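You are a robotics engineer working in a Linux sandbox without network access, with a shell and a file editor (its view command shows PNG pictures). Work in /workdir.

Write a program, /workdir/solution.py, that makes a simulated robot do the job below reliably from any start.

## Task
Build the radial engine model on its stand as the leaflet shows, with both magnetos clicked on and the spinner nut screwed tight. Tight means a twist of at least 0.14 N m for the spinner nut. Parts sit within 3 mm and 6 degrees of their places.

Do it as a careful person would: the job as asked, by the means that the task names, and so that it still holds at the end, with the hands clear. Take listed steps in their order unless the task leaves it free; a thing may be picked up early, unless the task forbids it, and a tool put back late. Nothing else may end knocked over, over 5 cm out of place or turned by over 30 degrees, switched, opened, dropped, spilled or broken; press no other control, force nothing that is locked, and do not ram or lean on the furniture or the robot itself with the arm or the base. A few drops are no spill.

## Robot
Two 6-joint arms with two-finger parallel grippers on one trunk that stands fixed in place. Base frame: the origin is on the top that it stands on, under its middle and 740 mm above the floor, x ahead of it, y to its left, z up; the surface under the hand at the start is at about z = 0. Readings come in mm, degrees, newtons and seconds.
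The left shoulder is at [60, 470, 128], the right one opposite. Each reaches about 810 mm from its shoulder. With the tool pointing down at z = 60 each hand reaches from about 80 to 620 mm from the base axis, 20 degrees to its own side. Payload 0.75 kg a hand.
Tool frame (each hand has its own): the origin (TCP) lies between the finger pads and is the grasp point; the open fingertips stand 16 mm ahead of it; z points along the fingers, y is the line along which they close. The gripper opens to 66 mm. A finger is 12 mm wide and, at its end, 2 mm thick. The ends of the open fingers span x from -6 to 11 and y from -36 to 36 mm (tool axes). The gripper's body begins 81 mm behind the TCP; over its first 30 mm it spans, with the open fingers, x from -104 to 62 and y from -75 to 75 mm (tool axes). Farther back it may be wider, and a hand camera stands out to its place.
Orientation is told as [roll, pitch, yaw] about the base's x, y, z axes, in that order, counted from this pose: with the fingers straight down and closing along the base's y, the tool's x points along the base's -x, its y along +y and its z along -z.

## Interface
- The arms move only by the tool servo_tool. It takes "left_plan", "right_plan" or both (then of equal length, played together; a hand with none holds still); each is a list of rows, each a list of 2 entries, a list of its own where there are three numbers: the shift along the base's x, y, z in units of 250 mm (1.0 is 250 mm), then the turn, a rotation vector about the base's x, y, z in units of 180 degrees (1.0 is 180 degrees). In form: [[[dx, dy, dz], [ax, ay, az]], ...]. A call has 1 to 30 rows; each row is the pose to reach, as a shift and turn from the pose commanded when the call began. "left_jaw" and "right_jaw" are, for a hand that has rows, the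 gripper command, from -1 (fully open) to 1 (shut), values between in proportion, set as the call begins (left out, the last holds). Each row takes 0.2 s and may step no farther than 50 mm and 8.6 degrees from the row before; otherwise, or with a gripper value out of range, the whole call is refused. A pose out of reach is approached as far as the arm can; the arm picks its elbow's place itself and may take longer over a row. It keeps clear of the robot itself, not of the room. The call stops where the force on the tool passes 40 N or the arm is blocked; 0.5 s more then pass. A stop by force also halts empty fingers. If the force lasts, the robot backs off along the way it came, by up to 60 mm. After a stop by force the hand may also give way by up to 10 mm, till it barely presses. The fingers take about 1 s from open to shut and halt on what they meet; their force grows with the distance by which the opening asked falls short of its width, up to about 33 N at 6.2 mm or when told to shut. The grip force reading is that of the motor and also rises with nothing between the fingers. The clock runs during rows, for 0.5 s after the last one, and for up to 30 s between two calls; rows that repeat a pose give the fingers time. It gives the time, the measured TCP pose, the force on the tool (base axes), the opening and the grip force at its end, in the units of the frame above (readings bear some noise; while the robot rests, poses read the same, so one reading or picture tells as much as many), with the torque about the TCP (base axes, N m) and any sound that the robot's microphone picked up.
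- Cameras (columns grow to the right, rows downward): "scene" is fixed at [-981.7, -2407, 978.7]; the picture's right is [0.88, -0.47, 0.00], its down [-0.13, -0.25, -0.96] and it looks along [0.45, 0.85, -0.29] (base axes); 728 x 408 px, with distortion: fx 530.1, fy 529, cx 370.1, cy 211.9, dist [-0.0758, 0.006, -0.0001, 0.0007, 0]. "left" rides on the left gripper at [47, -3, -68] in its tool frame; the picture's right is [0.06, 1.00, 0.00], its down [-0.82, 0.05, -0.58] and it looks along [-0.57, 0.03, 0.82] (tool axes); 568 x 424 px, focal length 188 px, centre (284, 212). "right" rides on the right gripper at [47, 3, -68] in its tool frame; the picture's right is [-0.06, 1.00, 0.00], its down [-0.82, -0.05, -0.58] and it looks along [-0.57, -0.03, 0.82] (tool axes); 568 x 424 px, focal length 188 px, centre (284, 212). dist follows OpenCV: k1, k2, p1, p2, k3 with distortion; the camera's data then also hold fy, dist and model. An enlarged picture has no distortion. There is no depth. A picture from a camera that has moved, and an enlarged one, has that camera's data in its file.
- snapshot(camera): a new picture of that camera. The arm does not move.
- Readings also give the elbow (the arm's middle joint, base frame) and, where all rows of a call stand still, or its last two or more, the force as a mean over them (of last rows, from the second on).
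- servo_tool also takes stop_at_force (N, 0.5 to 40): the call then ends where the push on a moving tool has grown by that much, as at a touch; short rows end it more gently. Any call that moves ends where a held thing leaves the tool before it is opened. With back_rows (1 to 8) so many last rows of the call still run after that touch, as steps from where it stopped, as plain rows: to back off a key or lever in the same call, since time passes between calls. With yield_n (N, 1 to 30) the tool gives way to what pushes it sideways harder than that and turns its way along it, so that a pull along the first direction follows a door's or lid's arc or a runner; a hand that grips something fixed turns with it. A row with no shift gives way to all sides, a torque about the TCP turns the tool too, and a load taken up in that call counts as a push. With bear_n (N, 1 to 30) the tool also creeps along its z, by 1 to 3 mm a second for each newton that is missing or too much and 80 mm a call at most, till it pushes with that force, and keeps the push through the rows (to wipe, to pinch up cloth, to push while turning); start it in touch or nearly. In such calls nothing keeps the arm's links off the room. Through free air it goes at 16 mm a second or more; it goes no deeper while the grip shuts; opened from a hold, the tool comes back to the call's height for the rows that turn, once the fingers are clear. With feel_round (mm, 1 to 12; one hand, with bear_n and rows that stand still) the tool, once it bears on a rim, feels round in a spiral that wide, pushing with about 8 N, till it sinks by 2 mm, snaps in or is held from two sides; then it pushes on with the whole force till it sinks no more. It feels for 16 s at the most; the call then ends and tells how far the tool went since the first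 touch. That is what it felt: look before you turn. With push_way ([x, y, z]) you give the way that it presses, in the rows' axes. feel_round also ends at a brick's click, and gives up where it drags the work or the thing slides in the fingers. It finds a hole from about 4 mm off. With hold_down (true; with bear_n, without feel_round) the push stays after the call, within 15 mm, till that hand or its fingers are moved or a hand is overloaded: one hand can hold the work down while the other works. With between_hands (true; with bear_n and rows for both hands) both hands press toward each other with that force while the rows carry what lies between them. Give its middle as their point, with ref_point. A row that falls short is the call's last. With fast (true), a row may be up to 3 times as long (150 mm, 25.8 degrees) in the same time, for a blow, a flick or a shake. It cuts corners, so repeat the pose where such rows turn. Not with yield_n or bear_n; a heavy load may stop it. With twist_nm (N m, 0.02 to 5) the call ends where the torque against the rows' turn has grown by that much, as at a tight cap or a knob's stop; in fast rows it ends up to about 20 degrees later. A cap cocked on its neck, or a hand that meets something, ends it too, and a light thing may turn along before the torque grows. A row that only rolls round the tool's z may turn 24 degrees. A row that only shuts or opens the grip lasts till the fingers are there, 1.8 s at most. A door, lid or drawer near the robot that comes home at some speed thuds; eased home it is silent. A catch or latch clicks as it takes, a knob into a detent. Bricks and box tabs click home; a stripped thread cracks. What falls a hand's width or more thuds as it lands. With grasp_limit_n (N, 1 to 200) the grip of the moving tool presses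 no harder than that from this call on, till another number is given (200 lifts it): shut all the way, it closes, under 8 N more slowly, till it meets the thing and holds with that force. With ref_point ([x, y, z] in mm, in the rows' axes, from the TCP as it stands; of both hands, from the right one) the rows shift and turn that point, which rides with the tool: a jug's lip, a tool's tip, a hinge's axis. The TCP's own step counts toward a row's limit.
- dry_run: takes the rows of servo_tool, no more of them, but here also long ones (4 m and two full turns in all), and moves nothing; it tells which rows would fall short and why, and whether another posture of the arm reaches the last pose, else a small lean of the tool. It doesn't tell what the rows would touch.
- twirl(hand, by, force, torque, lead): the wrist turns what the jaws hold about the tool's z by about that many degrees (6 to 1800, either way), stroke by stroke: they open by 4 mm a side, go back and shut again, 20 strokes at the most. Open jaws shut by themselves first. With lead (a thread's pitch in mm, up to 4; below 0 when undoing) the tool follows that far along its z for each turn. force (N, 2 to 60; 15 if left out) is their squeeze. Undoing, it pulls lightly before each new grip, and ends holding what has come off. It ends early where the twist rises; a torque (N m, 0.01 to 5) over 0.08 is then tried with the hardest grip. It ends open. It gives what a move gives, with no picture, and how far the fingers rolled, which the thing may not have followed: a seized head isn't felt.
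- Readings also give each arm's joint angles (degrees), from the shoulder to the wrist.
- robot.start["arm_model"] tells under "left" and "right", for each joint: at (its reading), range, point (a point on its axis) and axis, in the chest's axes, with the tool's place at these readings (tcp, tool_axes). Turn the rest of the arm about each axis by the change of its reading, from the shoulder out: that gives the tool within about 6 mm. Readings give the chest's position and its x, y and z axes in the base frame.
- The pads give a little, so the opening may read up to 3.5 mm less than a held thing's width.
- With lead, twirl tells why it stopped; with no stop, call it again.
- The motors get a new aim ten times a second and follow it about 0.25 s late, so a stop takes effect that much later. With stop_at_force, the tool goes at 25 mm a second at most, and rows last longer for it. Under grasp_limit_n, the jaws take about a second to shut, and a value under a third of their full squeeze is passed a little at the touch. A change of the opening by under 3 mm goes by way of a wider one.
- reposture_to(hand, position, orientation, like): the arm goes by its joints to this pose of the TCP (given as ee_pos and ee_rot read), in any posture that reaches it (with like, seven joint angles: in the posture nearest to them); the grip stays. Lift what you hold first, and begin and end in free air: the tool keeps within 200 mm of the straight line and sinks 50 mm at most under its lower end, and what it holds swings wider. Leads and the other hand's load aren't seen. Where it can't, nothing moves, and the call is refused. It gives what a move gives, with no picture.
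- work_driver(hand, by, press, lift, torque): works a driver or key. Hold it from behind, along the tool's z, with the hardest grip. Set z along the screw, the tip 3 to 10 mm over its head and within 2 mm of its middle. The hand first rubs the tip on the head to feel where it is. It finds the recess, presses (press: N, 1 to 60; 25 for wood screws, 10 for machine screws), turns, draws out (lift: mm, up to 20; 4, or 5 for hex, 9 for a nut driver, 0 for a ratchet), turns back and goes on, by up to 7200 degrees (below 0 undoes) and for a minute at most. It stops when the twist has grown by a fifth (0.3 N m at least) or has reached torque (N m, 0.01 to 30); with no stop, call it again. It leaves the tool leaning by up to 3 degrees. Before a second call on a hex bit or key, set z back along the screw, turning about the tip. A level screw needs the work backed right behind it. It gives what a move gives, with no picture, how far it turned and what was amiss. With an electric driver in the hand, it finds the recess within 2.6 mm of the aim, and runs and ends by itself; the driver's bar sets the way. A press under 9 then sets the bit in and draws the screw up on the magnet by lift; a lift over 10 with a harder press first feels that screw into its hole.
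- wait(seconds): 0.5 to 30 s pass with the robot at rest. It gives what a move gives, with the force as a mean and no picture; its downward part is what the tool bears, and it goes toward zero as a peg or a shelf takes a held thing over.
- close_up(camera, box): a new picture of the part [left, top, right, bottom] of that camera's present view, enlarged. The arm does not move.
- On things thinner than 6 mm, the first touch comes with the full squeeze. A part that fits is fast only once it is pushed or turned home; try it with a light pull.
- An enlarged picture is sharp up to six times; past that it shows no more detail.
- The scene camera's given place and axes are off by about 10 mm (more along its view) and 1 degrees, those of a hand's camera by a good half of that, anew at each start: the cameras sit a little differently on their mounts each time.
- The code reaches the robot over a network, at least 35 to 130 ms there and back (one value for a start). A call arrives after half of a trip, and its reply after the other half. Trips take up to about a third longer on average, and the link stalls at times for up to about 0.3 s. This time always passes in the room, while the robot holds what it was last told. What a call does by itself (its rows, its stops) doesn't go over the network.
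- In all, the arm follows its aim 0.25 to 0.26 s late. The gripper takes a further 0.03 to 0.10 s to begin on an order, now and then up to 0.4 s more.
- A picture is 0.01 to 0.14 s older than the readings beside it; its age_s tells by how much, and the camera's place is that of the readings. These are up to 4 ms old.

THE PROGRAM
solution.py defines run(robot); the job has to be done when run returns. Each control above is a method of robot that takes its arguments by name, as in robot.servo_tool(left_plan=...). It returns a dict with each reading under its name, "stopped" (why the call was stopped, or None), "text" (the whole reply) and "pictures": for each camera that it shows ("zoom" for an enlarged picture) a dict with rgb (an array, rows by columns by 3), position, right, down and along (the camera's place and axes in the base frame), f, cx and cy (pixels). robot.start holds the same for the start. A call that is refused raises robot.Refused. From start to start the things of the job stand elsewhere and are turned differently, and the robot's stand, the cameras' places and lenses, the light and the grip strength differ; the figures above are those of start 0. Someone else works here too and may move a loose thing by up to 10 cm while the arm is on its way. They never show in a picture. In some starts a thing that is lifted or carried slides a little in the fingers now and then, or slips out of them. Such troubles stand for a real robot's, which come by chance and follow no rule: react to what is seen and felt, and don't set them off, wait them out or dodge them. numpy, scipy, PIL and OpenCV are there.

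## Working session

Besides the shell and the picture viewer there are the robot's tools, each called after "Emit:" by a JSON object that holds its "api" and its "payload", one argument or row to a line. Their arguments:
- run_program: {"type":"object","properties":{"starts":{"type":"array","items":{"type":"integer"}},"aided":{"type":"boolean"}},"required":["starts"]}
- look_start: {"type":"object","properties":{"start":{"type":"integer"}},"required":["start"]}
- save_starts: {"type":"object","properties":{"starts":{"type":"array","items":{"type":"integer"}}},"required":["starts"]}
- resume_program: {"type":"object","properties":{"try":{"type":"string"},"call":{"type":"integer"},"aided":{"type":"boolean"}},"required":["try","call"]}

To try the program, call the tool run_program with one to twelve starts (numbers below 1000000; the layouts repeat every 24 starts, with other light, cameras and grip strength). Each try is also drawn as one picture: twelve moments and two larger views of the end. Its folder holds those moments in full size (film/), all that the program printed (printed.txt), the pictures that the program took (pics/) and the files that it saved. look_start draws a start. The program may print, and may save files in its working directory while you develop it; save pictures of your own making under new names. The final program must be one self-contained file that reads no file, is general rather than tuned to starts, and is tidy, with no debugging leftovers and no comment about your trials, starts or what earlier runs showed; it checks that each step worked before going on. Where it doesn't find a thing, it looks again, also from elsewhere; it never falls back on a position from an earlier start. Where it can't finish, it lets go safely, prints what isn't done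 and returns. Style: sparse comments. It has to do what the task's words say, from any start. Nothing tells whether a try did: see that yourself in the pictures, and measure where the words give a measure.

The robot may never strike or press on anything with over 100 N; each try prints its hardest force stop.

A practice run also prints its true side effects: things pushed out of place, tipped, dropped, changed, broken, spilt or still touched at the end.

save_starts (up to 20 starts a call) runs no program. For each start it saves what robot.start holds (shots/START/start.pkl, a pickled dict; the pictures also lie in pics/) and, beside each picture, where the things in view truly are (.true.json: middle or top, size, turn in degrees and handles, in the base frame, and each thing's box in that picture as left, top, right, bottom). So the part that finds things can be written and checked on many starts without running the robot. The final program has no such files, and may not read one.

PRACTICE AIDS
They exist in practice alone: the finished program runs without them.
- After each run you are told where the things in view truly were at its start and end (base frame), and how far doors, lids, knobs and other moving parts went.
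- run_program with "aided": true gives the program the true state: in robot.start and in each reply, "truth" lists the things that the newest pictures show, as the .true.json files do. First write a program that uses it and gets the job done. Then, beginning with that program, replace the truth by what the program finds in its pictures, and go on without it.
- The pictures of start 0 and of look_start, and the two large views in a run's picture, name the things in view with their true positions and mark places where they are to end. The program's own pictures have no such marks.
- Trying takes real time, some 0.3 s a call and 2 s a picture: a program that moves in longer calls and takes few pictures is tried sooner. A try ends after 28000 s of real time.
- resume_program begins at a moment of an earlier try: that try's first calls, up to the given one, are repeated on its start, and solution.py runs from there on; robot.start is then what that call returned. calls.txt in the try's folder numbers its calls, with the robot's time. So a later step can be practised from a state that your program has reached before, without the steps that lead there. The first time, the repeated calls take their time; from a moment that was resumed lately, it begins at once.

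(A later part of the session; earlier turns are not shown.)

```bash
cd /workdir/runs; ls 044_start130; ls 044_start130/pics | wc -l; ls 044_start130/pics | tail -4; ls 044_start130/film; head -3 044_start130/calls.txt | cut -c1-200; for d in 044*; do echo "$d snap:$(grep -ci snap\\b $d/calls.txt) stop:$(grep -ci stopped $d/calls.txt)"; done; md5sum ../solution.py
```

```text
calls.txt
film
film.png
pics
printed.txt
solution.py
508
826_zoom.json
826_zoom.png
827_zoom.json
827_zoom.png
00_0s.png
01_44s.png
02_88s.png
03_158s.png
04_224s.png
05_326s.png
06_508s.png
07_707s.png
08_918s.png
09_1077s.png
10_1261s.png
11_1474s.png
1 4.6 s servo_tool
2 7.9 s servo_tool
3 8.0 s close_up
044_start126 snap:0 stop:0
044_start127 snap:0 stop:0
044_start128 snap:0 stop:0
044_start129 snap:0 stop:0
044_start130 snap:0 stop:0
044_start131 snap:0 stop:0
044_start132 snap:0 stop:0
044_start133 snap:0 stop:0
044_start134 snap:0 stop:0
044_start135 snap:0 stop:0
2b0485f29352828592dc1c121dfcbd87  ../solution.py
```

```bash
cd /workdir/runs; python3 - <<'E'
import glob,cv2,numpy as np
ims=[]
for d in sorted(glob.glob('044*')):
    f=sorted(glob.glob(d+'/pics/*.png'))[-1]
    im=cv2.resize(cv2.rotate(cv2.imread(f),cv2.ROTATE_180),(480,360))
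    cv2.putText(im,d[4:],(6,22),0,0.7,(0,255,255),2);ims.append(im)
ims+=[ims[0]*0]*2
cv2.imwrite('/tmp/end.png',np.vstack([np.hstack(ims[i:i+4]) for i in (0,4,8)]))
E
cmp 044_start130/solution.py ../solution.py && echo same
```

```text
same
```

View /tmp/end.png

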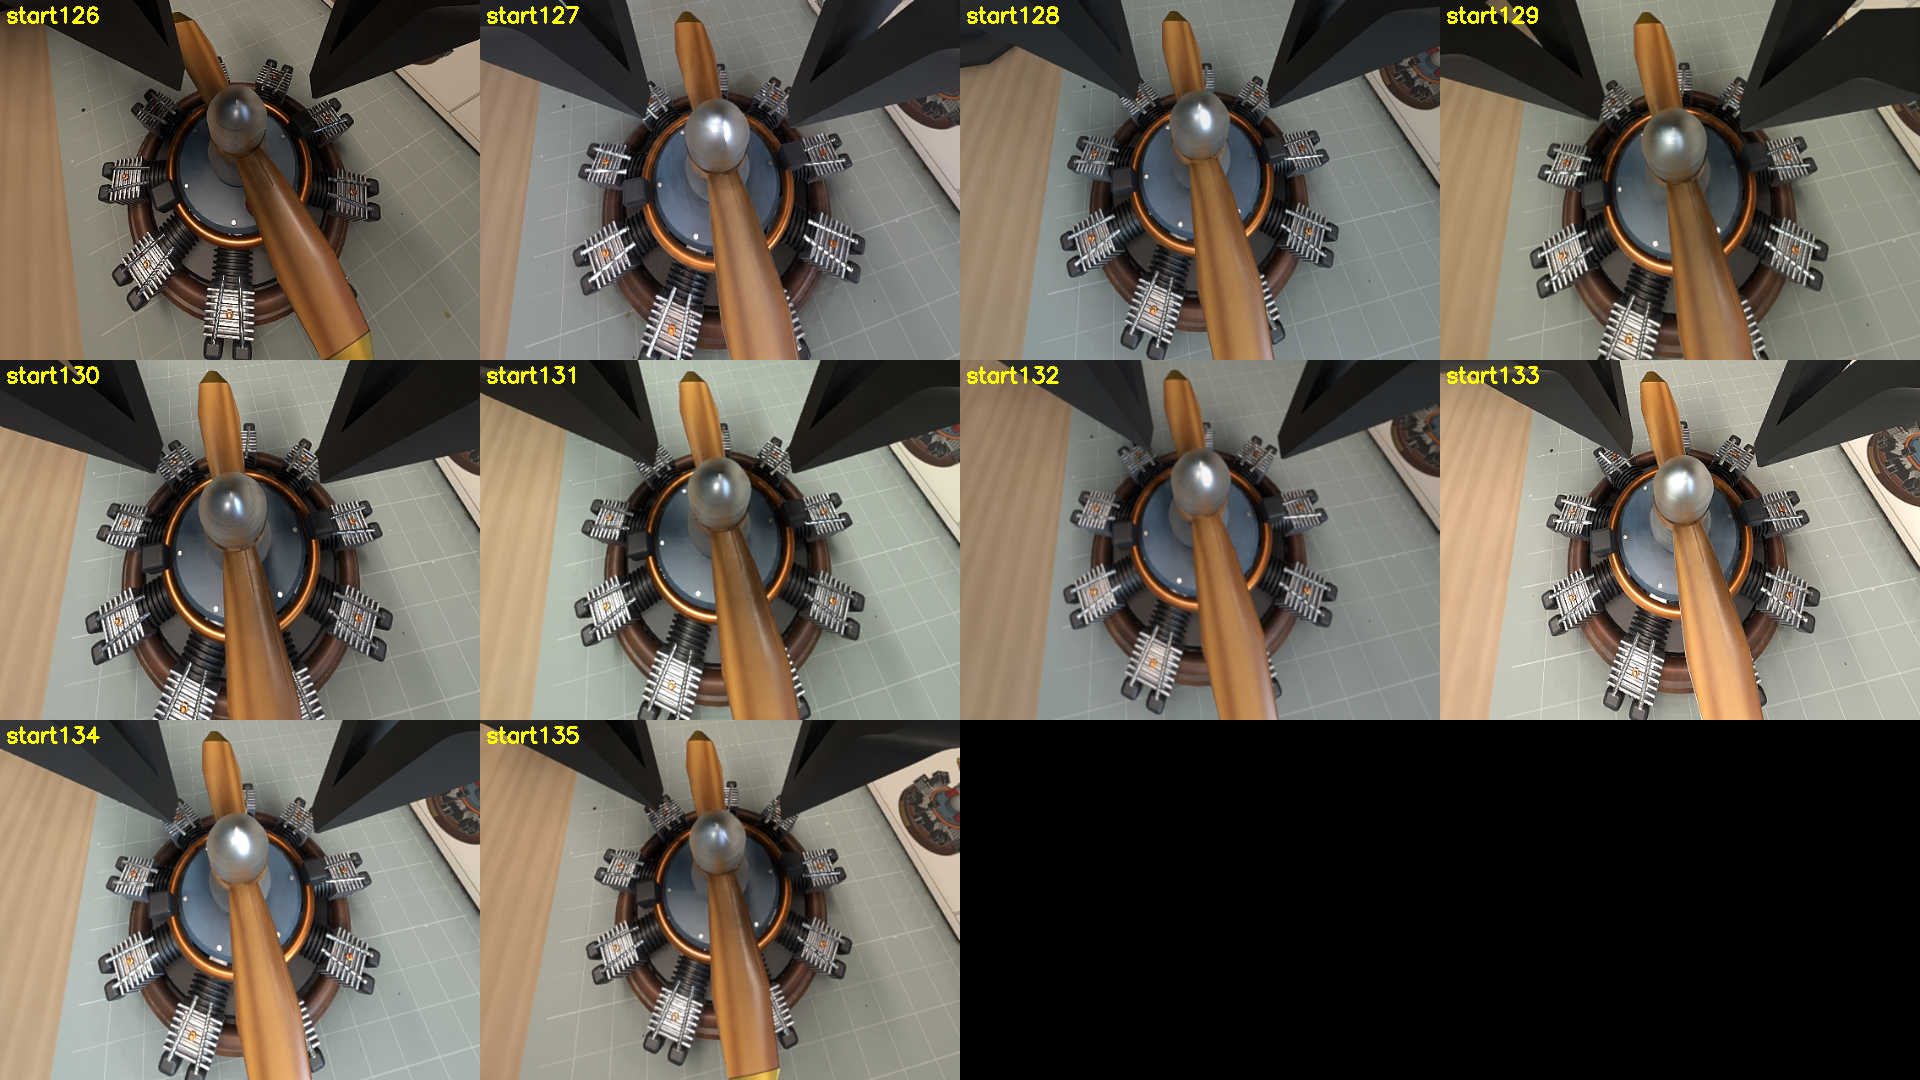

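```bash
cd /workdir/runs; python3 - <<'E'
import glob,cv2,numpy as np
ims=[]
for d in sorted(glob.glob('044*')):
    fs=sorted(glob.glob(d+'/pics/*.png'))
    for k,f in enumerate(fs[::-1][:45]):
        im=cv2.GaussianBlur(cv2.imread(f),(0,0),1.2);b,g,r=np.log(im.astype(float)+8).transpose(2,0,1)
        m=cv2.morphologyEx(((r-b>0.7)&((r+b)/2-g>0.27)).astype(np.uint8),cv2.MORPH_CLOSE,np.ones((15,15)))
        n,_,st,_=cv2.connectedComponentsWithStats(m)
        if (st[1:,4]>150).sum()>=2: break
    im=cv2.resize(cv2.rotate(cv2.imread(f),cv2.ROTATE_180),(400,300))
    cv2.putText(im,d[4:]+' -%d'%k,(6,22),0,0.7,(0,255,255),2);ims.append(im)
cv2.imwrite('/tmp/end2.png',np.vstack([np.hstack(ims[i:i+5]) for i in (0,5)]))
E
```

```text
(no output)
```

View /tmp/end2.png

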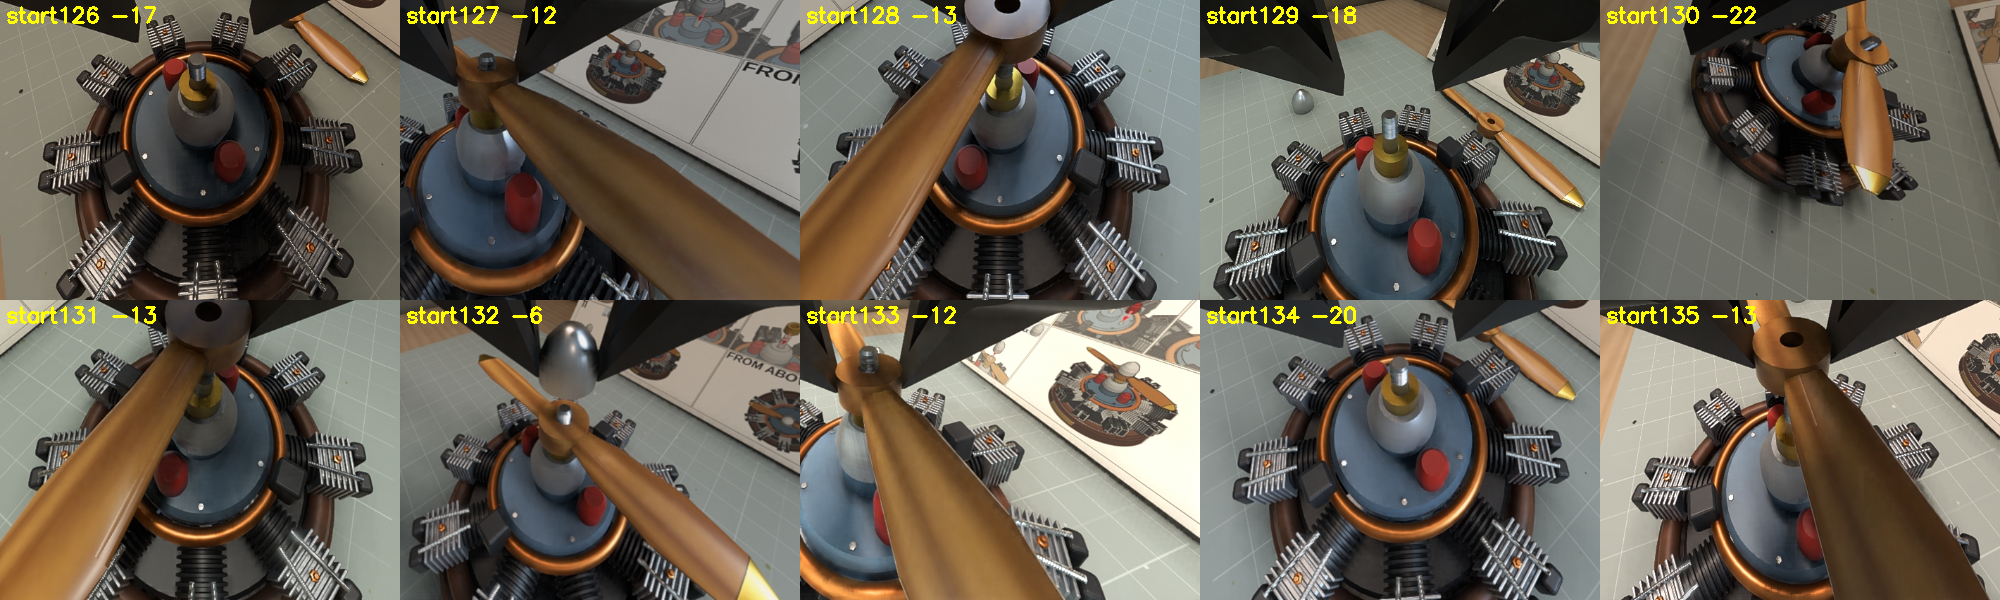

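```bash
cd /workdir/runs; python3 - <<'E'
import glob,cv2,numpy as np,os
fs=sorted(glob.glob('044_start130/pics/*.png'))[-40:]
ims=[]
for f in fs:
    im=cv2.resize(cv2.rotate(cv2.imread(f),cv2.ROTATE_180),(220,165),interpolation=cv2.INTER_AREA)
    cv2.putText(im,os.path.basename(f)[:3],(4,16),0,0.55,(0,255,255),2);ims.append(im)
cv2.imwrite('/tmp/end3.png',np.vstack([np.hstack(ims[i:i+8]) for i in range(0,40,8)]))
E
```

```text
(no output)
```

View /tmp/end3.png

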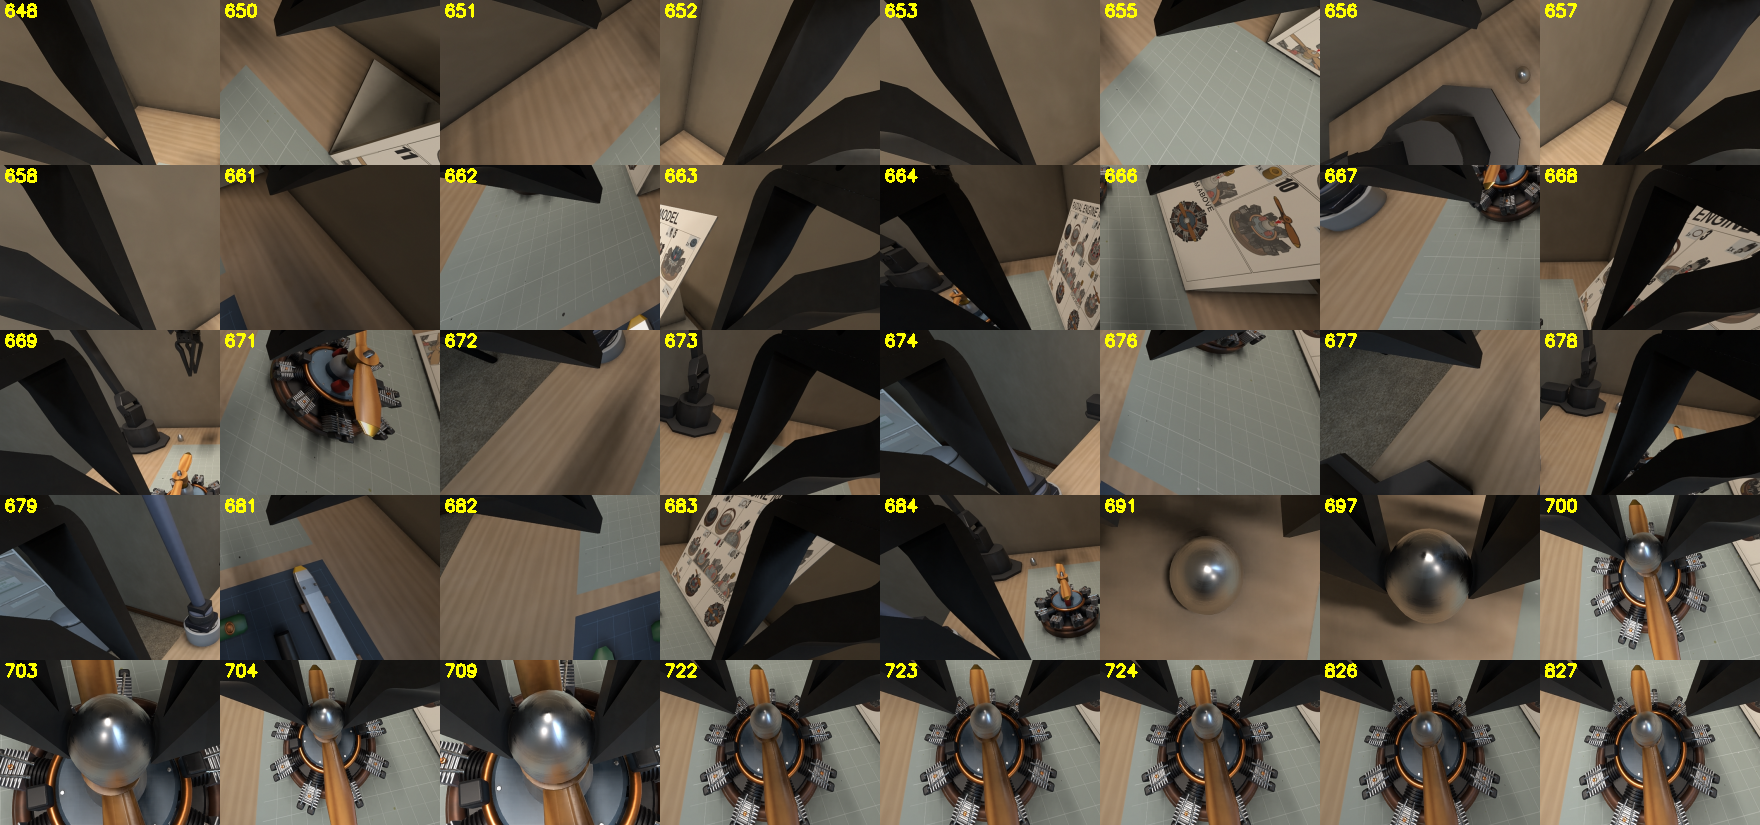

